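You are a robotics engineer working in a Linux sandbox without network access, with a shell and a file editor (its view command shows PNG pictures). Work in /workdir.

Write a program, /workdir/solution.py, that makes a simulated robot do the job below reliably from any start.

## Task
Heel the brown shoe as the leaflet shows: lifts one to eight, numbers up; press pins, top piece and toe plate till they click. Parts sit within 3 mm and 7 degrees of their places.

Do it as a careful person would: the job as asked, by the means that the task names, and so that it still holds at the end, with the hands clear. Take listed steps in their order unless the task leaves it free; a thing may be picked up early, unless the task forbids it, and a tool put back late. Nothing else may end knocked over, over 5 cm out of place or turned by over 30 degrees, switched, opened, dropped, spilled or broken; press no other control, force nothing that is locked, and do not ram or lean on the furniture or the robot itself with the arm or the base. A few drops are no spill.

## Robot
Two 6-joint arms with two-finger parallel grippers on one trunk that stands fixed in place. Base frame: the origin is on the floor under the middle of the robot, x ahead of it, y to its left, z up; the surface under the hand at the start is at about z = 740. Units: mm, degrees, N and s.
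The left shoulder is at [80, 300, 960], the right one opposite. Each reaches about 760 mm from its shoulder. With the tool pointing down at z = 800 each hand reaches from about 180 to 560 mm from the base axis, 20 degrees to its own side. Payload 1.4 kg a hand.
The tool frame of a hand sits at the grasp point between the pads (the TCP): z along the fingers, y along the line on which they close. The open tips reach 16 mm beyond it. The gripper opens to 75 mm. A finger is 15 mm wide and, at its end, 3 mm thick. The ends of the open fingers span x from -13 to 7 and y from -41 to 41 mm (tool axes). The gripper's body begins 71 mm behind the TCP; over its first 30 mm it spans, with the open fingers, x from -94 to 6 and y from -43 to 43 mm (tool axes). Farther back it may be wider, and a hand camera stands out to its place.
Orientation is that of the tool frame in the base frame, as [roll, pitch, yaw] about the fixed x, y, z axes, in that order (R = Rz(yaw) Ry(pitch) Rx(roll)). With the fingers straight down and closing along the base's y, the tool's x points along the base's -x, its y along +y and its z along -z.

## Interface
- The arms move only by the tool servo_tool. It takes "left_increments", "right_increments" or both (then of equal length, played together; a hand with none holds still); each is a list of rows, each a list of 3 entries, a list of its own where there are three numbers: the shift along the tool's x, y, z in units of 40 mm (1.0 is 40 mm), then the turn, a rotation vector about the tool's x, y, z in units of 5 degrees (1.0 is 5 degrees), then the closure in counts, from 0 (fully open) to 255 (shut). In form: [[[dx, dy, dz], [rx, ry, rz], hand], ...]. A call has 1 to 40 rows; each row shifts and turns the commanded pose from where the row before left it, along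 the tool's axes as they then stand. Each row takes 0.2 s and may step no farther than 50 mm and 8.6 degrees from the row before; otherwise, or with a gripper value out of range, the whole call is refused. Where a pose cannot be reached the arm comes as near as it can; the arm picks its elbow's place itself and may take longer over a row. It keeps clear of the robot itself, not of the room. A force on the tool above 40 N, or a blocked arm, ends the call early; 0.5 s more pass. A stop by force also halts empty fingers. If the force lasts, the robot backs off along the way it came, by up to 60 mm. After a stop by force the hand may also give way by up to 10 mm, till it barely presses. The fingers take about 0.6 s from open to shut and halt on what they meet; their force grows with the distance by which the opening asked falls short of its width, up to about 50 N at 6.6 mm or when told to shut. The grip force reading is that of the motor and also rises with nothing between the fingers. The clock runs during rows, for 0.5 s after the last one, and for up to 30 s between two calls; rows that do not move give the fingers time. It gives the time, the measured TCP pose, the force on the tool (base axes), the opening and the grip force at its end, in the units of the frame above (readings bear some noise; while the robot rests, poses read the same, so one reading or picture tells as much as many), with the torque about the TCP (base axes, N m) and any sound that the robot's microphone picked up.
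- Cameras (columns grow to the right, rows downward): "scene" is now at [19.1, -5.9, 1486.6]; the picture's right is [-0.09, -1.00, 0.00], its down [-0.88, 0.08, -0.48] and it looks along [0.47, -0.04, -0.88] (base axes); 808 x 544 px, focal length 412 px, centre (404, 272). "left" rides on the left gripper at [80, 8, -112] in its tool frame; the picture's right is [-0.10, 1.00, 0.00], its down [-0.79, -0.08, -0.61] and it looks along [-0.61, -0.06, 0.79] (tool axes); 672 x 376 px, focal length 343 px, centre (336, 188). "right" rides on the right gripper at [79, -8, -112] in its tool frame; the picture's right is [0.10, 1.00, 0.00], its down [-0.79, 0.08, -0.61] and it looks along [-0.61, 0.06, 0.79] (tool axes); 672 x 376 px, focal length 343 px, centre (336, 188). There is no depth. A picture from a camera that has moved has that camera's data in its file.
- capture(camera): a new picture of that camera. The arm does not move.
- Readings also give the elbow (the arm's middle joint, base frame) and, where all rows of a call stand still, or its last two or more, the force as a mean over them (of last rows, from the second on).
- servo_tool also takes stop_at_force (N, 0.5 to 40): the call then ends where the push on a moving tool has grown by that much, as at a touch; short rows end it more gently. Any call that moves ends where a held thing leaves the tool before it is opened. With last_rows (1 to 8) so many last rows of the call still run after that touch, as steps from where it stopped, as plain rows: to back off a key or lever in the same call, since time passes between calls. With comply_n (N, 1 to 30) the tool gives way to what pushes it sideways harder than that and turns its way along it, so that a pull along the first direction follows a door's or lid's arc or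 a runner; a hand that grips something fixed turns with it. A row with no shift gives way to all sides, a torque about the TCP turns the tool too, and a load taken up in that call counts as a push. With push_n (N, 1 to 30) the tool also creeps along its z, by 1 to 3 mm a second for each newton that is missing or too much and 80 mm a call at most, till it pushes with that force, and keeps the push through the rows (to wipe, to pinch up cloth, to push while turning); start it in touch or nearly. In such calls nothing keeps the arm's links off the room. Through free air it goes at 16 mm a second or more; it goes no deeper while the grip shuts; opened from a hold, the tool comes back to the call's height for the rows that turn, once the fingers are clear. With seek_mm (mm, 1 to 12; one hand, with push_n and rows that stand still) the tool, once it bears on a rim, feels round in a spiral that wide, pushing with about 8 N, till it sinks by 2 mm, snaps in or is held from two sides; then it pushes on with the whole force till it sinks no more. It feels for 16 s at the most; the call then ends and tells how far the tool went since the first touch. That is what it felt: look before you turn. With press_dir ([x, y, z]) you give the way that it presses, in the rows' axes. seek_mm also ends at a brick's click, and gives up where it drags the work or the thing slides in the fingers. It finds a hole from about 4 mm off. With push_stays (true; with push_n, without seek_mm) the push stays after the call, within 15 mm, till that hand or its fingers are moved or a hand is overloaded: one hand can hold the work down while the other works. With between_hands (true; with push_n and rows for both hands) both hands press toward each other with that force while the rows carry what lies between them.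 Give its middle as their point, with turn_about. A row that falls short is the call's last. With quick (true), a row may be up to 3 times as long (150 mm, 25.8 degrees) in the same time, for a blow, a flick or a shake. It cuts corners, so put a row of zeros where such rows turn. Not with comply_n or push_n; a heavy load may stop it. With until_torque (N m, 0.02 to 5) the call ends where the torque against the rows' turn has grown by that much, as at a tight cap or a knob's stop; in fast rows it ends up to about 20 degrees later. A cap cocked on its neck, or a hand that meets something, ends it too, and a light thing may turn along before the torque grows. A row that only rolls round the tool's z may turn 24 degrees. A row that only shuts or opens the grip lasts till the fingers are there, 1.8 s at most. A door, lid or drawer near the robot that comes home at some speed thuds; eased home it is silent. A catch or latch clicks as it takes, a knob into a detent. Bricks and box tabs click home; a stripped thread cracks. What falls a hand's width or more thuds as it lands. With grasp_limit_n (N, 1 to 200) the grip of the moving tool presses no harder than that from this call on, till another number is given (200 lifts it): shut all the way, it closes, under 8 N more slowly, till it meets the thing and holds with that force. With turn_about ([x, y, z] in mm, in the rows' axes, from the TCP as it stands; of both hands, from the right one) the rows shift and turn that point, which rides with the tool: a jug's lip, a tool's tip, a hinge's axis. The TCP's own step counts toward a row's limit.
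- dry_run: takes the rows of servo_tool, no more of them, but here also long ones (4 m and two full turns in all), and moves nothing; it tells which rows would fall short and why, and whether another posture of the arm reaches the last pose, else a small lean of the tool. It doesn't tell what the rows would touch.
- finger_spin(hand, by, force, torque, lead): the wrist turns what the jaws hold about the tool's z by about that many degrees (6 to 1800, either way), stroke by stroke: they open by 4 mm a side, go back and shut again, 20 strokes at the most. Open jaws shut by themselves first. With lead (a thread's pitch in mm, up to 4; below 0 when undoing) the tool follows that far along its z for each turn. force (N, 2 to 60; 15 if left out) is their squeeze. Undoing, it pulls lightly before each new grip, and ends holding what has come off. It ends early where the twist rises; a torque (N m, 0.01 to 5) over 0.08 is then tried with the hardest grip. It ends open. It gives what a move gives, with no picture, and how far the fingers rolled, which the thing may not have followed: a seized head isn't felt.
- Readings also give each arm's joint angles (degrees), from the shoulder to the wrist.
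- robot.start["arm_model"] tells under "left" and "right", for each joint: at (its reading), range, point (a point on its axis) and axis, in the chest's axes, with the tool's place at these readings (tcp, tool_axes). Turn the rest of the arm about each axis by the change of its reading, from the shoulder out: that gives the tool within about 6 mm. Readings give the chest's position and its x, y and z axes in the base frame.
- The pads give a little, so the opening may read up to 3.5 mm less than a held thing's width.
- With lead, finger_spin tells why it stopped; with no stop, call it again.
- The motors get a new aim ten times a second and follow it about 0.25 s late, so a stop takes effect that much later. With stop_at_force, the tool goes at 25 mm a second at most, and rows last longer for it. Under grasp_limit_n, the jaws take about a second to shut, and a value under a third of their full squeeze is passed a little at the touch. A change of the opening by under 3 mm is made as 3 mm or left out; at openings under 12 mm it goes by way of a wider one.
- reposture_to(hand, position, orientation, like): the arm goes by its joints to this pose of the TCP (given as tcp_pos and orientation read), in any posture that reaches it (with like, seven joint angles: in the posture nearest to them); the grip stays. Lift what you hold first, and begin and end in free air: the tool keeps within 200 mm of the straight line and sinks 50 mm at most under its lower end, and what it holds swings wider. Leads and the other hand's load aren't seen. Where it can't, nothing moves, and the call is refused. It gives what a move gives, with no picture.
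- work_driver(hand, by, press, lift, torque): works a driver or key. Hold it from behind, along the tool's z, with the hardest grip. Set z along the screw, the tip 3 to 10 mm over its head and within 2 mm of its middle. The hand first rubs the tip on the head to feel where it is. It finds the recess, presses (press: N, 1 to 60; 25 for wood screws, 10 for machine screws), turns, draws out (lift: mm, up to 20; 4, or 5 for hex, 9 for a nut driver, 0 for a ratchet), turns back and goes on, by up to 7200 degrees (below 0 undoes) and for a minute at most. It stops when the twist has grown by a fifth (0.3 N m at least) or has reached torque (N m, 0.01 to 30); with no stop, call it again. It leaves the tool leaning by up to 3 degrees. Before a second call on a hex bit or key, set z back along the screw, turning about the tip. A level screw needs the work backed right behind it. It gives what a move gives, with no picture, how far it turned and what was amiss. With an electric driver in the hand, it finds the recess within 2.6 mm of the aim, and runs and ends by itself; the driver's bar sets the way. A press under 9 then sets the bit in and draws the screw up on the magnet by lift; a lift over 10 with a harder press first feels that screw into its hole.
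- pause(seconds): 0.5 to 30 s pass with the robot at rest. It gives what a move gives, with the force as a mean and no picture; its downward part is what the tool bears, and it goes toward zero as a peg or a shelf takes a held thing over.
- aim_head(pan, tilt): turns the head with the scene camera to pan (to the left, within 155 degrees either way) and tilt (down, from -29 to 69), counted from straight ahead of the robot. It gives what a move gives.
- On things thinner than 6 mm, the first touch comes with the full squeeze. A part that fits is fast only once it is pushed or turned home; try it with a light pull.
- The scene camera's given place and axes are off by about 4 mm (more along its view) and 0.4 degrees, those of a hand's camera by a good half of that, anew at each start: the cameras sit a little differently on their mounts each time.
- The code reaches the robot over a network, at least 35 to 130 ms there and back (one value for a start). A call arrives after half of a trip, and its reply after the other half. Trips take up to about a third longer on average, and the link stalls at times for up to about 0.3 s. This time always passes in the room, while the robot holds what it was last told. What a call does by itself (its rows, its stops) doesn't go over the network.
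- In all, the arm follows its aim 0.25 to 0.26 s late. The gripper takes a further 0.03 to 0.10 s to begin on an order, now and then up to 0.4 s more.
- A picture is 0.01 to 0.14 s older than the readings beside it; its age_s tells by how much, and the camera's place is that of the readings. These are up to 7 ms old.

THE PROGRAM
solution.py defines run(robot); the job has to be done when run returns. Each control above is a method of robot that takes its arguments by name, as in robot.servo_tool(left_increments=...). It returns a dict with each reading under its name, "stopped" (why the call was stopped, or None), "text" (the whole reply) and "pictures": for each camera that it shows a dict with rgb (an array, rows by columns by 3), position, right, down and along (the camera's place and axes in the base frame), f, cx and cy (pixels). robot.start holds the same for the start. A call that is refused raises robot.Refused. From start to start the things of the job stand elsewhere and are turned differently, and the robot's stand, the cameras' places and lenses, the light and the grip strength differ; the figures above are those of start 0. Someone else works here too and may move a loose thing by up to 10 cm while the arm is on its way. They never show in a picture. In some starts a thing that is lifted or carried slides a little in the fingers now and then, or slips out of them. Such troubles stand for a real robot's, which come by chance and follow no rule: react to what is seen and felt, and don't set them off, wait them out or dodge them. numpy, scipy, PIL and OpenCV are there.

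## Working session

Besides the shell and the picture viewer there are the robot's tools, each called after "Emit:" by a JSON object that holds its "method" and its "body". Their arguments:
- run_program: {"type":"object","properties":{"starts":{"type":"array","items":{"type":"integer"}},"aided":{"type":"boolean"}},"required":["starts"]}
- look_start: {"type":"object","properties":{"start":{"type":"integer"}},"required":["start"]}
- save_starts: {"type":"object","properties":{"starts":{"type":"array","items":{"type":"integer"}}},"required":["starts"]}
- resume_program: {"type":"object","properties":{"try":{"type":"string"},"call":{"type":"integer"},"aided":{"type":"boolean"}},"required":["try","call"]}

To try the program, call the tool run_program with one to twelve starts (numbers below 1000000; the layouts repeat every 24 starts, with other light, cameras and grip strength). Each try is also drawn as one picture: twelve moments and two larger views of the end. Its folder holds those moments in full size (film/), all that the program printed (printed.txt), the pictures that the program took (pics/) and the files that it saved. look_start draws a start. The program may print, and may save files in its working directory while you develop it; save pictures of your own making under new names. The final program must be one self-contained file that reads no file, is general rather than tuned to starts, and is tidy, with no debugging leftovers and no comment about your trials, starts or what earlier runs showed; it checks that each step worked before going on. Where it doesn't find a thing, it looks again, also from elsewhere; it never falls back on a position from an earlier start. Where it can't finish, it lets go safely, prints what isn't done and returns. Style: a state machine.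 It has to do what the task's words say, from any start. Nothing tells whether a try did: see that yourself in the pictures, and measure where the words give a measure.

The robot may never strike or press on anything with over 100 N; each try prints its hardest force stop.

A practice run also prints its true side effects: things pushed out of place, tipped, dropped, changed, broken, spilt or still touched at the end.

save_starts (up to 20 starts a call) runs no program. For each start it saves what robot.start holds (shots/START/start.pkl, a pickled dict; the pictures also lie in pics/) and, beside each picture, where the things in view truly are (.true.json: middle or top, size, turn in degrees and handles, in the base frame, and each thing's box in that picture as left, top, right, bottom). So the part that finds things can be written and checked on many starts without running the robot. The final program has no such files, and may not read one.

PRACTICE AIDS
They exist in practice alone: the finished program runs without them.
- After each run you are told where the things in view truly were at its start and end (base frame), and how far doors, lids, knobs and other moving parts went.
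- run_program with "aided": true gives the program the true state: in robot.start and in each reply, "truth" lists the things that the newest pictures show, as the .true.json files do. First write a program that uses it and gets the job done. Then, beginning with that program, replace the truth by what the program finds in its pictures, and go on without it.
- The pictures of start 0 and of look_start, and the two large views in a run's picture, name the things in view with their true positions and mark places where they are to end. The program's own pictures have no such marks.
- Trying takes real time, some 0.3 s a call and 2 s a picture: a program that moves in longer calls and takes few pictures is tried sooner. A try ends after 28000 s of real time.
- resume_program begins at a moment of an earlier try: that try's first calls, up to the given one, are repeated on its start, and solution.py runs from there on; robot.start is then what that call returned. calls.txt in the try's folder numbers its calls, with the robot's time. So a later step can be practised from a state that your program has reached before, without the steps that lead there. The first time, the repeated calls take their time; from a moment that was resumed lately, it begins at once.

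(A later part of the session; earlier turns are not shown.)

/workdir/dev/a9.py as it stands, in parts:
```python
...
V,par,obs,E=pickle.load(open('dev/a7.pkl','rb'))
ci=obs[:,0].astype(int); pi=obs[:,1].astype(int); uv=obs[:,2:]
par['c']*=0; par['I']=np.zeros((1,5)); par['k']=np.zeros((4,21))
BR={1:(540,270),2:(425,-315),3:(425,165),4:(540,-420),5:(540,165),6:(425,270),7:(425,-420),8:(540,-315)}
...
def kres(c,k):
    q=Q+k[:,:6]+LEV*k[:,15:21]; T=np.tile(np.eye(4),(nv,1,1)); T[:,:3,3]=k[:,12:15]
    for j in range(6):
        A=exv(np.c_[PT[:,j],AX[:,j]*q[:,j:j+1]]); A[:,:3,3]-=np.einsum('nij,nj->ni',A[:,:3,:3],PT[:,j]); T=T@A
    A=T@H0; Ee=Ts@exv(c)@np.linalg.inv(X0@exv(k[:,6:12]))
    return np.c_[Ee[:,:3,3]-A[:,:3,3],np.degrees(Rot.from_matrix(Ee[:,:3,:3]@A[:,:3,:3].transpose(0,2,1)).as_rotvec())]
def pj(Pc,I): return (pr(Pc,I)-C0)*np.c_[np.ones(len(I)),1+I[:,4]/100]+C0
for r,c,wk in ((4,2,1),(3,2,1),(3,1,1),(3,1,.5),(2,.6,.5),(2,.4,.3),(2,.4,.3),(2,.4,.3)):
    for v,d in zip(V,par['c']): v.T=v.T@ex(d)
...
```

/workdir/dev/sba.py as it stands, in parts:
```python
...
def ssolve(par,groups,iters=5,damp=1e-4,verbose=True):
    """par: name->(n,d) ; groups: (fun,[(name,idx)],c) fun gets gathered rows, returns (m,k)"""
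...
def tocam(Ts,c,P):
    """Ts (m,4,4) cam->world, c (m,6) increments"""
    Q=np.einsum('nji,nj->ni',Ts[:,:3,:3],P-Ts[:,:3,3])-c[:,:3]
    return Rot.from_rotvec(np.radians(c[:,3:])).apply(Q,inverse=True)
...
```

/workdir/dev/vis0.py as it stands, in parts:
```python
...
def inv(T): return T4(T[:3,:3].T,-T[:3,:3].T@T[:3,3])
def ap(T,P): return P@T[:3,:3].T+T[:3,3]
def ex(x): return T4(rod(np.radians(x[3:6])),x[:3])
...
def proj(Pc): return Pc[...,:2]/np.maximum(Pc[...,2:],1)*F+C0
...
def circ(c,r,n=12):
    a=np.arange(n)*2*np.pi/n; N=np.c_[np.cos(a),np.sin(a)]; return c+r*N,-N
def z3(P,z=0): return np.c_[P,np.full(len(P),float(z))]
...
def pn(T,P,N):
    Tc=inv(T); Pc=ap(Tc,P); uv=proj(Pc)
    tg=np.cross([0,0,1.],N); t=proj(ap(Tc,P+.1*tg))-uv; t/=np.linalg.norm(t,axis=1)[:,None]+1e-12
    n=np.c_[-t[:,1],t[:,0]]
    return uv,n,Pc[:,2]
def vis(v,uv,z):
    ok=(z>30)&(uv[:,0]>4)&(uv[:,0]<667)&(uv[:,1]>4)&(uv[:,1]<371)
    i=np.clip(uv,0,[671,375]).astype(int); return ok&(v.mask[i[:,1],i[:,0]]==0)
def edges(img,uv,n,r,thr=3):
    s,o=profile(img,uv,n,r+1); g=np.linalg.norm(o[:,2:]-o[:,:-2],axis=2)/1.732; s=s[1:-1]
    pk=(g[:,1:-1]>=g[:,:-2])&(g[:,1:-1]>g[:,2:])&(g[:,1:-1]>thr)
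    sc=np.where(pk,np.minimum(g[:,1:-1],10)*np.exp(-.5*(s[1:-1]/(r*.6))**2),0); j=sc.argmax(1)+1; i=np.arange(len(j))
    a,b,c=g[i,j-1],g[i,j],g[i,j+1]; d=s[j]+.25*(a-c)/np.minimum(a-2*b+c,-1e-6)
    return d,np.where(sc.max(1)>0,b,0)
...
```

View /workdir/v/a.png

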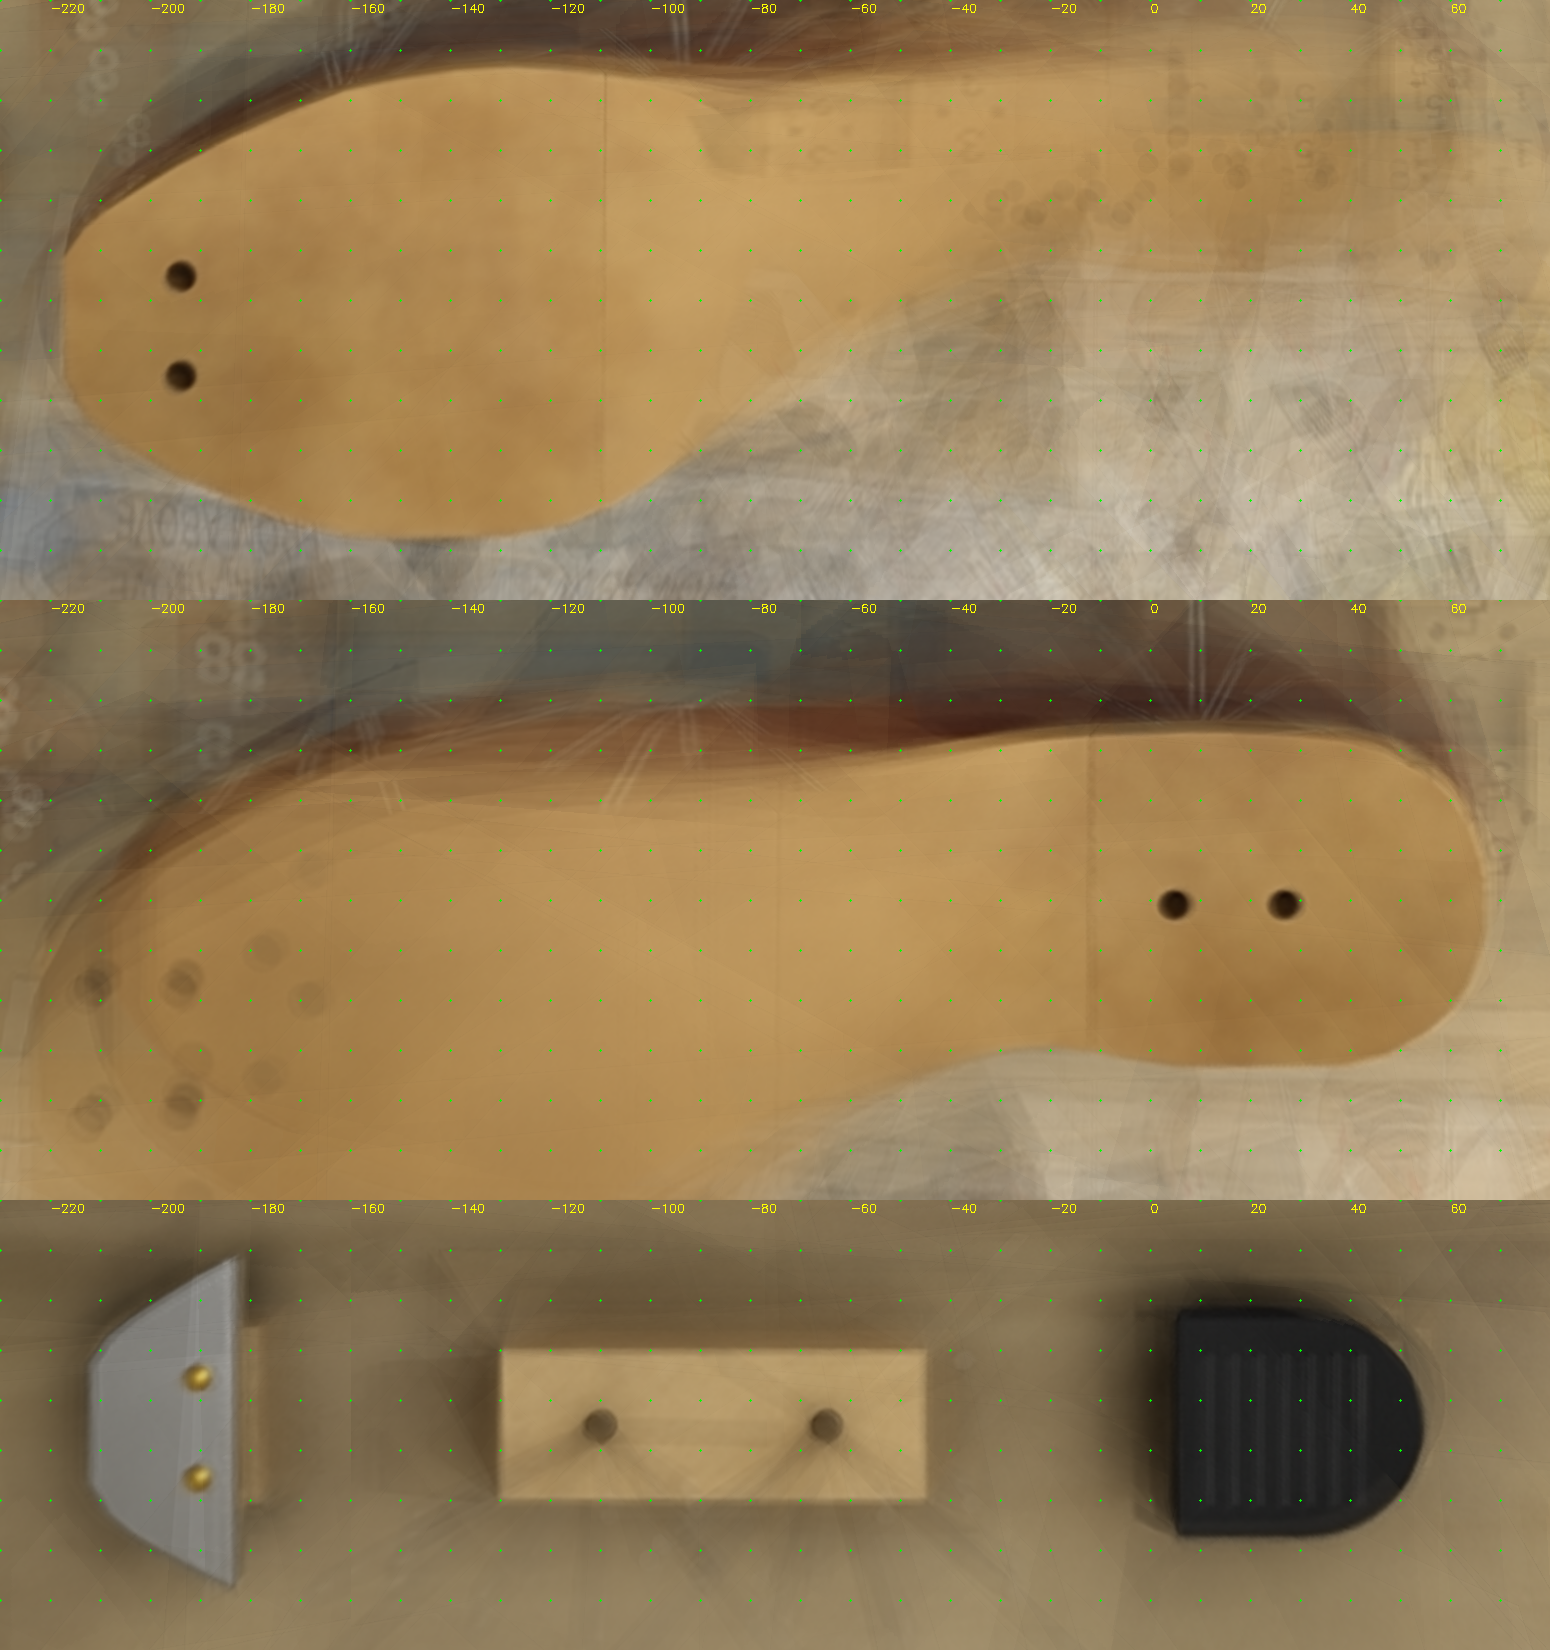

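```bash
cd /workdir; cat > dev/a11.py <<'EOF'
from vis0 import *
from sba import *
from scipy.interpolate import CubicSpline
src=open('dev/a9.py').read()
exec(src[:src.index('for r,c,wk')].replace("a7.pkl","a9.pkl").replace("par['k']=np.zeros((4,21))","pass"))
for k in ('I','lp','b','L'): del par[k]
fore=np.array([(605,76),(520,67),(430,73),(340,92),(250,128),(160,175),(95,220),(66,255),(62,310),(66,380),(95,430),(160,470),(250,508),(340,532),(430,538),(520,530),(605,508)])/5+[-230,440]
heel=np.array([(1090,1053),(1170,1064),(1260,1066),(1350,1063),(1420,1037),(1465,985),(1482,920),(1478,850),(1455,795),(1405,752),(1340,737),(1220,734),(1090,736)])/5+[-230,320]
C=np.vstack([fore,[(-80,531),(-55,528),(-30,528)],heel,[(-40,467),(-65,464),(-90,459)]])[:,::-1]
def resample(C,step,spline=True):
    C=np.vstack([C,C[:1]]); s=np.r_[0,np.cumsum(np.linalg.norm(np.diff(C,axis=0),axis=1))]; t=np.linspace(0,s[-1],int(s[-1]/step),endpoint=False)
    return CubicSpline(s,C,bc_type='periodic')(t)
S=resample(C,8); u=np.clip((-12-S[:,1])/97,0,1); S=np.c_[S,872+36*u*u*(3-2*u)]
pl=(np.array([(236,1257),(232,1586),(160,1548),(112,1515),(88,1480),(88,1365),(112,1335),(160,1300)])/5+[-230,60])[:,::-1]
def D(cx,y0,L,W,z):
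    a=np.linspace(0,np.pi,13); return z3(np.vstack([[(cx-W/2,y0),(cx+W/2,y0)],np.c_[cx+W/2*np.cos(a),y0+L-W/2+W/2*np.sin(a)]]),z)
BRR={k:D(*BR[k],72-2.55*k,62-2*k,762) for k in BR}
polys={'sole':(S,4.5),'plate':(z3(pl,761),3),'block':(z3(np.array([(330,-130),(360,-130),(360,-45),(330,-45)]),765),16),'top':(D(345,5,49,44,765),7),**{k:(BRR[k],4) for k in BR}}
holes=[('sole',501,5,872,3),('sole',501,27,872,3),('sole',495,-194,908,3),('sole',515,-194,908,3),('plate',335.5,-190.5,761,3),('plate',355.5,-190.5,761,3)]+[(k,BR[k][0],BR[k][1]+d,762,3) for k in BR for d in(12,34)]
names=list(polys); vi={};k=0;VV=[]
for n,(P,t) in polys.items():
    if np.sum(P[:,0]*np.roll(P[:,1],-1)-P[:,1]*np.roll(P[:,0],-1))<0: P=P[::-1]
    vi[n]=np.arange(k,k+len(P));k+=len(P);VV.append(P)
par['V']=np.vstack(VV).astype(float); V0=par['V'].copy(); par['t']=np.array([[t,0] for P,t in polys.values()],float); par['h']=np.array([h[1:] for h in holes],float); h0=par['h'].copy()
par['z']=np.array([[872.],[908],[761],[765],[765],[762]])
zi=np.full(len(V0),5); s=vi['sole']; zi[s]=np.where(V0[s,1]>-12,0,np.where(V0[s,1]<-109,1,-1)); zi[vi['plate']]=2; zi[vi['block']]=3; zi[vi['top']]=4; fl=np.where(zi>=0)[0]
hz=np.array([0,0,1,1,2,2]+[5]*16)
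imgs=[v.img.astype(np.float16) for v in V]
for r,c,wk in ((6,.4,.3),(4,.4,.3),(3,.4,.3),(3,.4,.3),(2,.4,.3),(2,.4,.3)):
    for v,d in zip(V,par['c']): v.T=v.T@ex(d)
    par['c']*=0; Ts=np.array([v.T for v in V]); E=[];H=[]
    for i,v in enumerate(V):
        img=imgs[i].astype(np.float32)
        for ni,n in enumerate(names):
            if n=='sole' and v.T[2,3]<935: continue
            a=vi[n]; b=np.roll(a,-1); A=par['V'][a];B=par['V'][b]; cnt=np.maximum(1,(np.linalg.norm(B-A,axis=1)/2).astype(int)); seg=np.repeat(np.arange(len(a)),cnt); f=np.concatenate([(np.arange(c_)+.5)/c_ for c_ in cnt])
            P=A[seg]+(B-A)[seg]*f[:,None]; Tg=(B-A)[seg]; Tg/=np.linalg.norm(Tg,axis=1)[:,None]; N=np.cross(Tg,[0,0,1.]); N/=np.linalg.norm(N,axis=1)[:,None]
            Tc=inv(v.T); u0=proj(ap(Tc,P)); t=proj(ap(Tc,P+.1*Tg))-u0; t/=np.linalg.norm(t,axis=1)[:,None]+1e-12; nn=np.c_[-t[:,1],t[:,0]]; z=ap(Tc,P)[:,2]
            u1=proj(ap(Tc,P-[0,0,par['t'][ni,0]]+N*par['t'][ni,1])); w=v.T[:3,3]-P; w/=np.linalg.norm(w,axis=1)[:,None]; fac=(w*N).sum(1); big=(fac>0)&(abs(((u1-u0)*nn).sum(1))>4); up=(w*np.cross(N,Tg)).sum(1)>.15
            for low,uu,ok in((0,u0,((fac<0)|big)&up),(1,u1,big)):
                ok=ok&vis(v,uu,z)&(z<400)
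                if ok.sum()<3: continue
                d,g=edges(img,uu[ok],nn[ok],r); j=np.where(ok)[0][g>0]; m=uu[j]+d[g>0,None]*nn[j]
                E.append(np.c_[np.full(len(j),i),np.full(len(j),ni),a[seg[j]],b[seg[j]],f[j],np.full(len(j),low),m,nn[j],N[j]])
        for hi,h in enumerate(par['h']):
            if hi<4 and v.T[2,3]<935: continue
            P,N=circ(h[:2],h[3],16); P=z3(P,h[2]);N=z3(N); u,nn,z=pn(v.T,P,N); ok=vis(v,u,z)&(z<230)
            if ok.all(): d,g=edges(img,u,nn,min(r,3)); j=np.where(g>0)[0]; H.append(np.c_[np.full(len(j),i),np.full(len(j),hi),-N[j],u[j]+d[j,None]*nn[j],nn[j]])
    E=np.vstack(E); H=np.vstack(H); ei,en,ea,eb=E[:,:4].T.astype(int); hc,hh=H[:,:2].T.astype(int)
    def ef(c,a,b,t): return ((proj(tocam(Ts[ei],c,a+(b-a)*E[:,4:5]+E[:,5:6]*(t[:,:1]*[0,0,-1]+t[:,1:]*E[:,10:13])))-E[:,6:8])*E[:,8:10]).sum(1)*.5
    def hf(c,h): return ((proj(tocam(Ts[hc],c,h[:,:3]+h[:,3:]*H[:,2:5]))-H[:,5:7])*H[:,7:9]).sum(1)*.5
    ssolve(par,[(lambda c,X:proj(tocam(Ts[ci],c,X))-uv,[('c',ci),('X',pi)],c),(ef,[('c',ei),('V',ea),('V',eb),('t',en)],.07*r),(hf,[('c',hc),('h',hh)],.2),
      (lambda c,k:kres(c,k)*[1,1,1,4,4,4]*wk,[('c',np.arange(nv)),('k',cam)],5*wk),(lambda k:k*([.1]*6+[.2]*3+[2]*3+[.02]*3+[.2]*6)*wk,[('k',np.arange(4))],None),
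      (lambda a:(a-V0)*.15,[('V',np.arange(len(V0)))],None),(lambda a,z:(a[:,2]-z[:,0])*20,[('V',fl),('z',zi[fl])],None),(lambda a,z:(a[:,2]-z[:,0])*20,[('h',np.arange(22)),('z',hz)],None),
      (lambda h:(h-h0[6:])[:,:3]*10,[('h',np.arange(6,22))],None)],3)
print(par['z'].T,par['t'].T,par['h'][:10],par['k'])
for n in ('plate','block','top'): print(n,par['V'][vi[n]][:,:2].round(2).tolist())
for k in BR: P=par['V'][vi[k]][:,:2]-BR[k]; print(k,P[:2,1].mean().round(2),P[:,1].max().round(2),(P[1:3,0].mean()-P[[0,-1],0].mean()).round(2))
print(par['V'][vi['sole']].round(1).tolist())
R=kres(par['c'],par['k'][cam])
for c in range(4): print(np.median(abs(R[cam==c]),0)*1.48)
for v,d in zip(V,par['c']): v.T=v.T@ex(d)
pickle.dump((V,par,vi,R,JJ,cam,np.bincount(ei,minlength=nv)),open('dev/a11.pkl','wb'))
EOF
time python3 dev/a11.py
```

```text
[0.115, 0.061, 0.078, 0.15, 0.039, 0.037, 0.021, 0.024, 0.034] 1102.067342627382
[0.111, 0.05, 0.063, 0.153, 0.04, 0.04, 0.017, 0.036, 0.041] 660.5329044462164
[0.109, 0.048, 0.06, 0.151, 0.04, 0.04, 0.014, 0.036, 0.041] 565.298199559844
[0.109, 0.048, 0.059, 0.151, 0.04, 0.041, 0.014, 0.036, 0.043] 560.068277174068
[0.108, 0.047, 0.059, 0.15, 0.04, 0.041, 0.011, 0.037, 0.041] 471.7177287089721
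[0.108, 0.047, 0.058, 0.151, 0.04, 0.039, 0.011, 0.037, 0.04] 470.6674406922833
[[871.35 907.46 761.63 764.46 765.46 762.  ]] [[ 4.52  3.5  15.25  7.71  4.26  3.93  4.28  3.98  4.22  4.31  4.08  4.07]
 [ 0.08  0.22 -0.02  0.09 -0.16 -0.01 -0.15 -0.09 -0.14 -0.38 -0.12 -0.04]] [[ 500.25    5.14  871.36    2.9 ]
 [ 500.25   27.14  871.36    2.91]
 [ 494.26 -193.96  907.46    2.91]
 [ 514.24 -193.96  907.46    2.88]
 [ 335.05 -189.92  761.65    2.7 ]
 [ 355.03 -189.91  761.64    2.69]
 [ 540.    281.99  762.      2.89]
 [ 540.01  303.99  762.      2.92]
 [ 425.   -302.99  762.      2.99]
 [ 425.01 -280.99  762.      3.03]] [[ -0.07  -0.43  -0.12   1.57  -0.05   1.4   -0.95  -0.45  -0.86   0.11   0.15   0.13   6.93   2.42  -1.86   0.    -0.27  -0.43  -1.69  -0.19  -1.53]
 [ -0.45  -1.89   1.6    5.16  -0.32   2.43  -0.01  -0.1    0.11   0.03  -0.07  -0.05  21.51   0.61  -7.48   0.    -1.22   2.12  -2.92   0.44  -1.15]
 [ -0.3   -1.14   0.53  -3.07  -0.66  -1.37  -1.1   -3.39   0.73  -0.42   0.01  -0.01 -11.13  -0.87  -0.3    0.    -0.77   0.12  -1.52   1.14  -2.03]
 [ -0.15  -1.23   0.83   0.96   0.15   1.55   1.94  -1.79  -3.8   -0.24  -0.21  -0.22   7.55   0.55  -0.86   0.    -0.69   0.24  -1.73  -0.06  -2.2 ]]
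plate [[319.1, -196.91], [326.11, -207.03], [332.04, -211.23], [355.76, -211.37], [362.75, -206.96], [368.52, -198.69], [376.9, -182.83], [310.99, -182.67]]
block [[329.99, -129.86], [360.0, -129.86], [359.98, -44.84], [330.03, -44.87]]
top [[323.07, 5.24], [366.88, 5.24], [366.88, 32.08], [365.81, 37.67], [363.64, 42.85], [360.19, 47.49], [355.85, 51.12], [350.64, 53.48], [344.79, 54.26], [339.22, 53.49], [333.95, 50.99], [329.55, 47.23], [326.1, 42.49], [324.16, 37.61], [323.09, 32.19]]
1 -0.04 70.01 59.77
2 -0.03 67.46 58.0
3 0.04 65.01 55.87
4 -0.02 62.16 53.88
5 0.01 59.7 51.78
6 0.16 57.12 50.05
7 -0.19 54.51 47.98
8 0.03 51.68 45.95
[[453.9, -108.6, 907.4], [452.7, -117.1, 907.5], [452.2, -127.2, 907.5], [452.6, -133.2, 907.5], [453.2, -139.9, 907.5], [454.8, -150.2, 907.5], [456.9, -160.2, 907.5], [458.4, -164.6, 907.5], [461.4, -172.6, 907.5], [465.4, -181.4, 907.5], [468.3, -187.4, 907.5], [472.4, -195.1, 907.5], [476.7, -202.0, 907.5], [481.0, -208.8, 907.5], [484.8, -213.3, 907.5], [490.6, -217.4, 907.5], [501.7, -217.4, 907.5], [510.3, -217.5, 907.5], [515.9, -217.4, 907.5], [523.7, -212.2, 907.5], [528.7, -205.0, 907.5], [533.4, -196.9, 907.5], [536.5, -190.7, 907.5], [540.0, -182.7, 907.5], [542.9, -174.5, 907.5], [544.8, -167.6, 907.5], [546.4, -161.0, 907.5], [546.9, -151.4, 907.5], [546.9, -143.6, 907.5], [546.7, -135.4, 907.5], [546.4, -128.0, 907.5], [544.3, -117.2, 907.5], [542.0, -111.8, 907.5], [539.4, -106.4, 907.6], [535.0, -96.8, 906.0], [532.3, -89.0, 903.4], [529.4, -81.9, 900.6], [526.5, -73.3, 896.3], [525.0, -68.1, 893.7], [524.3, -59.7, 889.0], [524.6, -49.8, 883.6], [525.4, -40.8, 879.1], [526.3, -32.6, 875.7], [527.1, -25.5, 873.4], [528.3, -18.4, 872.1], [530.1, -9.6, 871.4], [531.7, -1.1, 871.4], [532.8, 6.5, 871.4], [532.9, 15.7, 871.4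], [532.9, 23.5, 871.4], [532.9, 31.6, 871.4], [532.7, 39.3, 871.4], [530.6, 47.5, 871.4], [526.1, 55.7, 871.4], [521.8, 60.5, 871.4], [515.8, 64.4, 871.4], [506.2, 67.5, 871.4], [494.9, 67.6, 871.4], [489.7, 66.3, 871.4], [482.6, 63.5, 871.4], [475.6, 57.9, 871.4], [470.0, 48.4, 871.4], [468.5, 43.6, 871.4], [467.3, 39.0, 871.4], [466.2, 27.3, 871.4], [465.8, 19.0, 871.4], [465.6, 10.9, 871.4], [465.8, 3.3, 871.4], [466.1, -4.9, 871.4], [466.3, -13.1, 871.5], [466.5, -21.2, 872.4], [466.5, -29.6, 874.8], [466.2, -37.9, 877.9], [465.7, -46.2, 881.6], [465.0, -54.4, 886.0], [464.1, -62.1, 890.5], [462.7, -69.4, 894.5], [460.5, -77.6, 898.6], [458.2, -85.2, 902.0], [456.5, -93.1, 904.8], [454.8, -101.7, 907.0]]
[0.43 0.91 0.58 0.18 0.11 0.15]
[1.19 1.6  0.91 0.37 0.24 0.24]
[0.61 1.06 0.97 0.25 0.15 0.13]
[0.64 1.07 0.5  0.26 0.11 0.13]
real	0m26.742s
user	0m25.595s
sys	0m1.550s
```

```bash
cd /workdir; ls; ls dev runs; cat dev/base.py; cat dev/kin_only.py
```

```text
dev
pics
runs
shots
solution.py
start0
v
dev:
a1.pkl
a1.py
a10.py
a11.pkl
a11.py
a2.pkl
a2.py
a3.py
a4.py
a5.pkl
a5.py
a6.pkl
a6.py
a7.pkl
a7.py
a8.py
a9.pkl
a9.py
ba.py
base.py
e1.py
e2.py
kin.py
kin_only.py
sba.py
show.py
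vis0.py

runs:
003_start0
004_start0
004_start14
import numpy as np, pickle, time, cv2
from scipy.spatial.transform import Rotation as Rot
np.set_printoptions(precision=2, suppress=True, linewidth=160)
def rpy(o): return Rot.from_euler('xyz', o, degrees=True).as_matrix()
def rv(v): return Rot.from_rotvec(np.radians(v)).as_matrix()
def lg(R): return np.degrees(Rot.from_matrix(R).as_rotvec())
DOWN = np.diag([-1., 1, -1])
def toolR(yaw, tilt=0., roll=0.):
    """yaw: direction in which the camera looks; tilt: fingers lean forward."""
    return rv([0,0,yaw]) @ rv([0,-tilt,0]) @ rv([roll,0,0]) @ DOWN
LOG=[]
class Arm:
    def __init__(s, robot, side):
        s.r=robot; s.side=side; s.take(robot.start); s.cp=s.p.copy(); s.cR=s.R.copy(); s.g=0
    def take(s, d):
        s.d=d; k=s.side
        s.p=np.array(d[k+'_tcp_pos'],float); s.R=rpy(d[k+'_orientation']); s.F=np.array(d[k+'_force']); s.q=np.array(d[k+'_joint angles']); s.open=d[k+'_opening']
    def rows(s, p, R, step=30, turn=7, n=None):
        dp=p-s.cp; w=lg(s.cR.T@R)
        n=n or int(max(1,np.ceil(np.linalg.norm(dp)/step),np.ceil(np.linalg.norm(w)/turn)))
        out=[]
        for i in range(n):
            out.append([list(map(float,s.cR.T@dp/n/40)), list(map(float,w/n/5)), s.g])
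            s.cR=s.cR@rv(w/n)
        s.cp=np.array(p,float)
        return out
    def call(s, rows, tag='', **kw):
        t=time.time()
        d=s.r.servo_tool(**{s.side+'_increments':rows}, **kw); s.take(d)
        LOG.append(dict(tag=tag,side=s.side,cp=s.cp.copy(),cR=s.cR.copy(),d={k:v for k,v in d.items() if k!='pictures'}))
        print(tag,s.side[0],'t',d['clock'],'p',s.p,'err',s.p-s.cp,lg(s.R@s.cR.T),'F',s.F,'o',s.open,d['stopped'] or '', 'rt %.1f'%(time.time()-t))
        return d
    def go(s,p,R=None,tag='',still=0,step=30,turn=7,n=None,**kw):
        R=s.cR if R is None else R
        rows=s.rows(np.array(p,float),R,step,turn,n)+[[[0,0,0],[0,0,0],s.g]]*still
        return s.call(rows,tag,**kw)
    def pic(s,tag='',cam=None):
        cam=cam or s.side; t=time.time()
        d=s.r.capture(camera=cam)
        P=dict(d['pictures'][cam])
        LOG.append(dict(tag=tag,side=s.side,cam=cam,pic=P,d={**{k:v for k,v in s.d.items() if k!='pictures'},**{k:v for k,v in d.items() if k!='pictures'}}))
        print('pic',tag,cam,'rt %.1f'%(time.time()-t))
        return P
def save(): pickle.dump(LOG,open('log.pkl','wb'))
def rod(w):
    return cv2.Rodrigues(np.asarray(w,float))[0]
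class Kin:
    def __init__(s,start,side):
        m=start['arm_model'][side]; use=[i for i,r in enumerate(m['range']) if r[1]>r[0]]; s.use=use
        A=np.array(start['chest axes']).T; c=np.array(start['chest position'])
        s.at=np.array(m['at'])[use]; s.rng=np.array(m['range'])[use]
        s.pt=np.array(m['point'])[use]@A.T+c; s.ax=np.array(m['axis'])[use]@A.T; s.ax/=np.linalg.norm(s.ax,axis=1)[:,None]
        s.p0=A@m['tcp']+c; u,_,v=np.linalg.svd(A@np.array(m['tool_axes']).T); s.R0=u@v
    def fk(s,q,jac=False):
        R=np.eye(3); t=np.zeros(3); ax=[]; pt=[]
        for a,p,d in zip(s.ax,s.pt,np.radians(q-s.at)):
            ax.append(R@a); pt.append(R@p+t)
            Q=rod(a*d); t=R@(p-Q@p)+t; R=R@Q
        p=R@s.p0+t; R=R@s.R0
        if not jac: return p,R
        ax=np.array(ax); return p,R,np.vstack([np.cross(ax,p-np.array(pt)).T*np.pi/180,ax.T])
    def ik(s,p,R,q=None):
        if q is None:
            q=s.at.copy(); q[0]=np.degrees(np.arctan2(p[1]-s.pt[0][1],p[0]-s.pt[0][0]))*s.ax[0][2]
        for i in range(40):
            a,B,J=s.fk(q,True); e=np.r_[p-a,np.degrees(cv2.Rodrigues(R@B.T)[0].ravel())]
            if np.abs(e).max()<1e-3: break
            W=np.array([1,1,1,4,4,4.]); Jw=J*W[:,None]
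            d=np.linalg.solve(Jw.T@Jw+.01*np.eye(6),Jw.T@(e*W)); q=q+d*min(1,20/np.abs(d).max())
        else: return q,-99
        return q,min((q-s.rng[:,0]).min(),(s.rng[:,1]-q).min())
```

```bash
cd /workdir; cat dev/vis0.py; cat dev/e2.py; cat dev/show.py
```

```text
import sys; sys.path.insert(0,'/workdir/dev')
from kin import *
from scipy.optimize import least_squares
def T4(R,p):
    T=np.eye(4); T[:3,:3]=R; T[:3,3]=p; return T
def inv(T): return T4(T[:3,:3].T,-T[:3,:3].T@T[:3,3])
def ap(T,P): return P@T[:3,:3].T+T[:3,3]
def ex(x): return T4(rod(np.radians(x[3:6])),x[:3])
def ln(T): return np.r_[T[:3,3],lg(T[:3,:3])]
def camT(P):
    u,_,v=np.linalg.svd(np.array([P['right'],P['down'],P['along']]).T); return T4(u@v,P['position'])
F=343.1; C0=np.array([335.5,187.5])
def proj(Pc): return Pc[...,:2]/np.maximum(Pc[...,2:],1)*F+C0
def fmask(side,opening):
    X=np.array([80,8,-112.]) if side=='left' else np.array([79,-8,-112.])
    s=1 if side=='left' else -1
    u,_,v=np.linalg.svd(np.array([[-.1*s,1,0],[-.79,-.08*s,-.61],[-.61,-.06*s,.79]]).T); Tc=inv(T4(u@v,X))
    m=np.zeros((376,672),np.uint8); h=opening/2
    for k in (1,-1):
        P=np.array([[7,h,16],[7,h+3,16],[1,h,16],[-13,h,-5],[-45,h,-45],[-80,h,-65],[7,h,-70],[7,h+22,-70],[7,h+20,-45],[7,h+7,0]])*[1,k,1]
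        cv2.fillConvexPoly(m,cv2.convexHull(proj(ap(Tc,P)).astype(np.int32)),1)
    m[290:]=1
    return cv2.dilate(m,np.ones((25,25),np.uint8))
class View:
    def __init__(s,e):
        s.e=e; P=e['pic']; s.rgb=P['rgb']; s.T0=camT(P); s.T=s.T0.copy(); s.side=e['side']; d=e['d']
        s.q=np.delete(np.array(d[s.side+'_joint angles']),2); s.tool=T4(rpy(d[s.side+'_orientation']),d[s.side+'_tcp_pos'])
        s.open=d[s.side+'_opening']
        s.mask=fmask(s.side,s.open)
    @property
    def img(s): return cv2.GaussianBlur(s.rgb.astype(np.float32),(0,0),.7)
def dshape(L,W,step=2.):
    # origin: breast middle; x towards the back
    r=W/2; P=[];N=[]
    for y in np.arange(-r+1.5,r-1,step): P.append([0,y]);N.append([-1,0])
    for k in(1,-1):
        for x in np.arange(1.5,L-r,step): P.append([x,k*r]);N.append([0,k])
    for a in np.linspace(-np.pi/2,np.pi/2,int(np.pi*r/step)): P.append([L-r+r*np.cos(a),r*np.sin(a)]);N.append([np.cos(a),np.sin(a)])
    return np.array(P,float),np.array(N,float)
def circ(c,r,n=12):
    a=np.arange(n)*2*np.pi/n; N=np.c_[np.cos(a),np.sin(a)]; return c+r*N,-N
def z3(P,z=0): return np.c_[P,np.full(len(P),float(z))]
def profile(img,uv,n,r):
    s=np.arange(-r,r+.01,.5); t=np.c_[-n[:,1],n[:,0]]
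    o=0
    for k in(-1,0,1):
        g=(uv[:,None]+s[None,:,None]*n[:,None]+k*t[:,None]).astype(np.float32)
        o=o+cv2.remap(img,g[...,0],g[...,1],cv2.INTER_CUBIC,borderMode=cv2.BORDER_REPLICATE)/3
    return s,o
def pn(T,P,N):
    Tc=inv(T); Pc=ap(Tc,P); uv=proj(Pc)
    tg=np.cross([0,0,1.],N); t=proj(ap(Tc,P+.1*tg))-uv; t/=np.linalg.norm(t,axis=1)[:,None]+1e-12
    n=np.c_[-t[:,1],t[:,0]]
    return uv,n,Pc[:,2]
def vis(v,uv,z):
    ok=(z>30)&(uv[:,0]>4)&(uv[:,0]<667)&(uv[:,1]>4)&(uv[:,1]<371)
    i=np.clip(uv,0,[671,375]).astype(int); return ok&(v.mask[i[:,1],i[:,0]]==0)
def edges(img,uv,n,r,thr=3):
    s,o=profile(img,uv,n,r+1); g=np.linalg.norm(o[:,2:]-o[:,:-2],axis=2)/1.732; s=s[1:-1]
    pk=(g[:,1:-1]>=g[:,:-2])&(g[:,1:-1]>g[:,2:])&(g[:,1:-1]>thr)
    sc=np.where(pk,np.minimum(g[:,1:-1],10)*np.exp(-.5*(s[1:-1]/(r*.6))**2),0); j=sc.argmax(1)+1; i=np.arange(len(j))
    a,b,c=g[i,j-1],g[i,j],g[i,j+1]; d=s[j]+.25*(a-c)/np.minimum(a-2*b+c,-1e-6)
    return d,np.where(sc.max(1)>0,b,0)
def draw(v,P,T=None,sc=2,col=(0,255,0),im=None):
    if im is None: im=cv2.resize(v.rgb[...,::-1],None,fx=sc,fy=sc,interpolation=cv2.INTER_CUBIC)
    Pc=ap(inv(v.T if T is None else T),P)
    for u in (proj(Pc[Pc[:,2]>10])+.5)*sc-.5: cv2.circle(im,tuple(int(round(x)) for x in u),1 if sc>2 else 0,col,-1)
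    return im
def coarse(v,P,N,rng=40):
    img=v.img; gx=cv2.Sobel(img,-1,1,0)/8; gy=cv2.Sobel(img,-1,0,1)/8
    maps=[]
    for a in np.arange(8)*np.pi/8:
        m=np.linalg.norm(gx*np.cos(a)+gy*np.sin(a),axis=2); o=np.linalg.norm(-gx*np.sin(a)+gy*np.cos(a),axis=2)
        m=np.clip((m-1.2*o-3)/8,0,1)*(v.mask==0); maps.append(np.pad(cv2.GaussianBlur(cv2.dilate(m.astype(np.float32),np.ones((3,3))),(0,0),1.5),rng))
    best=(-1,)
    for roll in range(-5,6):
      for dz in(-6,0,6):
        T=v.T@ex(np.array([0,0,dz,0,0,roll])); uv,n,z=pn(T,P,N); ok=(z>30)&(uv>0).all(1)&(uv<[671,375]).all(1)
        acc=np.zeros((2*rng+1,2*rng+1),np.float32)
        for (x,y),b in zip(np.round(uv[ok]).astype(int),np.round(np.arctan2(n[ok,1],n[ok,0])/(np.pi/8)).astype(int)%8): acc+=maps[b][y:y+2*rng+1,x:x+2*rng+1]
        y,x=np.unravel_index(acc.argmax(),acc.shape)
        if acc.max()>best[0]: best=(acc.max(),T@ex(np.array([-(x-rng),-(y-rng),0,0,0,0])*np.median(z[ok])/F))
    v.T=best[1]
def fit(v,P,N,low=None,radii=(8,6,4,3,2,2),Tg=None):
    img=v.img; T0=v.T.copy()
    for r in radii:
        uv,n,z=pn(v.T,P,N); ok=vis(v,uv,z)
        if low is not None:
            w=v.T[:3,3]-P; ok&=~low|((w*N).sum(1)>.3*np.linalg.norm(w,axis=1))
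        idx=np.where(ok)[0]
        if len(idx)<10: return None
        d,g=edges(img,uv[ok],n[ok],r); k=g>0; idx=idx[k]; n=n[idx]; m=uv[idx]+d[k,None]*n
        def res(x):
            T=v.T@ex(x); return np.r_[((proj(ap(inv(T),P[idx]))-m)*n).sum(1),ln(inv(T0)@T)*[.03,.03,.03,.1,.1,.1]]
        o=least_squares(res,np.zeros(6),loss='cauchy',f_scale=r/5); v.T=v.T@ex(o.x)
    v.obs=(idx,m,n); v.res=o.fun[:-6]; v.frac=(abs(v.res)<1).sum()/ok.sum(); v.H=o.jac.T@o.jac
    return v.frac
def liftmodel(k,h=(12,32),hr=3):
    P,N=dshape(72-2.5*k,62-2*k); A=[circ(np.array([x,0]),hr) for x in h]
    return np.vstack([z3(P),z3(P,-4)]+[z3(a[0]) for a in A]),z3(np.vstack([N,N]+[a[1] for a in A])),np.r_[np.zeros(len(P)),np.ones(len(P)),np.full(24,2)]
LP={1:(540,305),2:(425,-281.3),3:(425,197),4:(540,-389),5:(540,195),6:(425,298),7:(425,-393),8:(540,-289)}
def liftworld(ks,off=(0,0)):
    Ps,Ns,Ks,Is=[],[],[],[]
    for k in ks:
        P,N,kind=liftmodel(k); T=T4(rv([0,0,90]),[LP[k][0]+off[0],LP[k][1]+off[1]-(72-2.5*k)/2,762])
        Ps.append(ap(T,P));Ns.append(N@T[:3,:3].T);Ks.append(kind);Is.append(np.full(len(P),k))
    return map(np.concatenate,(Ps,Ns,Ks,Is))
def run(robot):
    try: main(robot)
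    finally: save()
def jgo(A,K,p,R,tag=''):
    q0,_=K.ik(A.cp,A.cR,A.q[K.use]); q1,m=K.ik(np.array(p,float),R,q0)
    if m<3: print('skip',tag,p); return False
    for n in range(1,60):
        P=[K.fk(q0+(q1-q0)*i/n) for i in range(n+1)]
        if all(np.linalg.norm(a[0]-b[0])<40 and np.linalg.norm(lg(a[1].T@b[1]))<8.3 for a,b in zip(P,P[1:])): break
    rows=[]
    for a in P[1:]: rows+=A.rows(a[0],a[1],n=1)
    A.call(rows+[[[0,0,0],[0,0,0],A.g]]*2,tag); return True
def main(robot):
    L=Arm(robot,'left'); R=Arm(robot,'right'); KL=Kin(robot.start,'left'); KR=Kin(robot.start,'right')
    d=robot.dry_run(left_increments=[[[0,0,0],[0,0,0],0]]); print({k:v for k,v in d.items() if k!='truth'})
    d=robot.dry_run(left_increments=[[[-10,0,0],[0,0,0],0]]); print({k:v for k,v in d.items() if k!='truth'})
    def V(A,K,p,y,t,r=0,tag='v',pic=True):
        for tt in range(t,50,3):
            if K.ik(np.array(p,float),toolR(y,tt,r))[1]>4: break
        if jgo(A,K,p,toolR(y,tt,r),tag) and pic: A.pic(tag)
    for A,K,s,yc in [(L,KL,1,250),(R,KR,-1,-338)]:
        for p,y,t,r in [((470,0,860),0,0,0),((500,0,850),0,0,0),((500,0,830),0,15,0),((520,0,830),0,30,0),((480,30,850),40,0,0),((480,40,850),80,0,0),((480,0,850),0,5,15),((480,0,850),0,5,-15),((480,-20,850),-40,0,0),((480,-20,850),-80,0,0),((400,0,830),0,-15,0),((400,0,820),0,20,0),
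                        ((440,-52,795),0,0,0),((440,52,795),0,0,0),((550,52,795),0,10,0),((550,-50,795),0,10,0)]:
            V(A,K,(p[0],yc+s*p[1],p[2]),s*y,t,s*r,'lifts')
        V(A,K,(400,yc,960),0,0,0,'lifts')
        for g in (60,128,190,255,0):
            A.g=g; A.call([[[0,0,0],[0,0,0],g]]*3,'g'); A.pic('grip')
        if s==1:
            views=[((480,60,960),0,10),((510,40,930),0,20),((510,40,905),0,20),((510,40,905),0,35),((510,30,910),-35,20),((500,20,915),-70,20),((500,20,950),-70,25),((510,50,910),35,25),((510,-30,950),0,30),((520,-60,980),-20,35),((420,0,1000),0,15),((360,0,950),0,0),((350,30,830),0,0),((350,30,795),0,0),((345,30,795),0,30),((335,25,805),-40,20),((335,35,805),40,10),((345,-65,840),0,15),((345,-85,840),-20,25),((330,-85,840),-50,25),((330,0,960),0,0),((300,300,960),0,0)]
        else:
            views=[((480,-190,970),0,5),((510,-190,945),0,10),((510,-190,940),0,30),((505,-180,940),45,10),((500,-180,940),85,10),((500,-130,960),85,15),((505,-190,940),-35,15),((520,-120,960),0,15),((530,-80,1000),0,25),((510,-50,950),30,25),((500,20,950),45,30),((420,-100,1000),0,10),((360,-150,950),0,0),((350,-197,800),0,0),((344,-197,790),0,35),((335,-190,800),45,10),((340,-190,800),88,25),((340,-200,800),-45,10),((345,-110,840),0,0),((345,-90,830),0,30),((330,-90,840),45,25),((330,-100,960),0,0),((300,-300,960),0,0)]
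        for p,y,t in views: V(A,K,p,y,t,0,'mid')
    V(L,KL,(300,100,900),0,0,0,pic=False)
    V(R,KR,(300,-80,1000),85,45,0,'other'); L.pic('sc','scene')
    V(L,KL,(300,100,900),-85,0,0,pic=False); R.pic('other'); L.pic('sc','scene')
import pickle,cv2,numpy as np,sys
def sheet(run,tags=None,cols=2,scale=1.0,out='v/s.png'):
    L=pickle.load(open(f'runs/{run}/log.pkl','rb'))
    ims=[]
    for i,e in enumerate(L):
        if 'pic' in e and (tags is None or e['tag'] in tags or i in tags):
            im=cv2.cvtColor(np.asarray(e['pic']['rgb']),cv2.COLOR_RGB2BGR)
            im=cv2.resize(im,(int(672*scale),int(376*scale)),interpolation=cv2.INTER_CUBIC if scale>1 else cv2.INTER_AREA)
            cv2.putText(im,f"{i} {e['tag']}",(5,20),0,.6,(0,255,255),2); ims.append(im)
    while len(ims)%cols: ims.append(ims[0]*0)
    cv2.imwrite(out,np.vstack([np.hstack(ims[i:i+cols]) for i in range(0,len(ims),cols)]))
    return L
```

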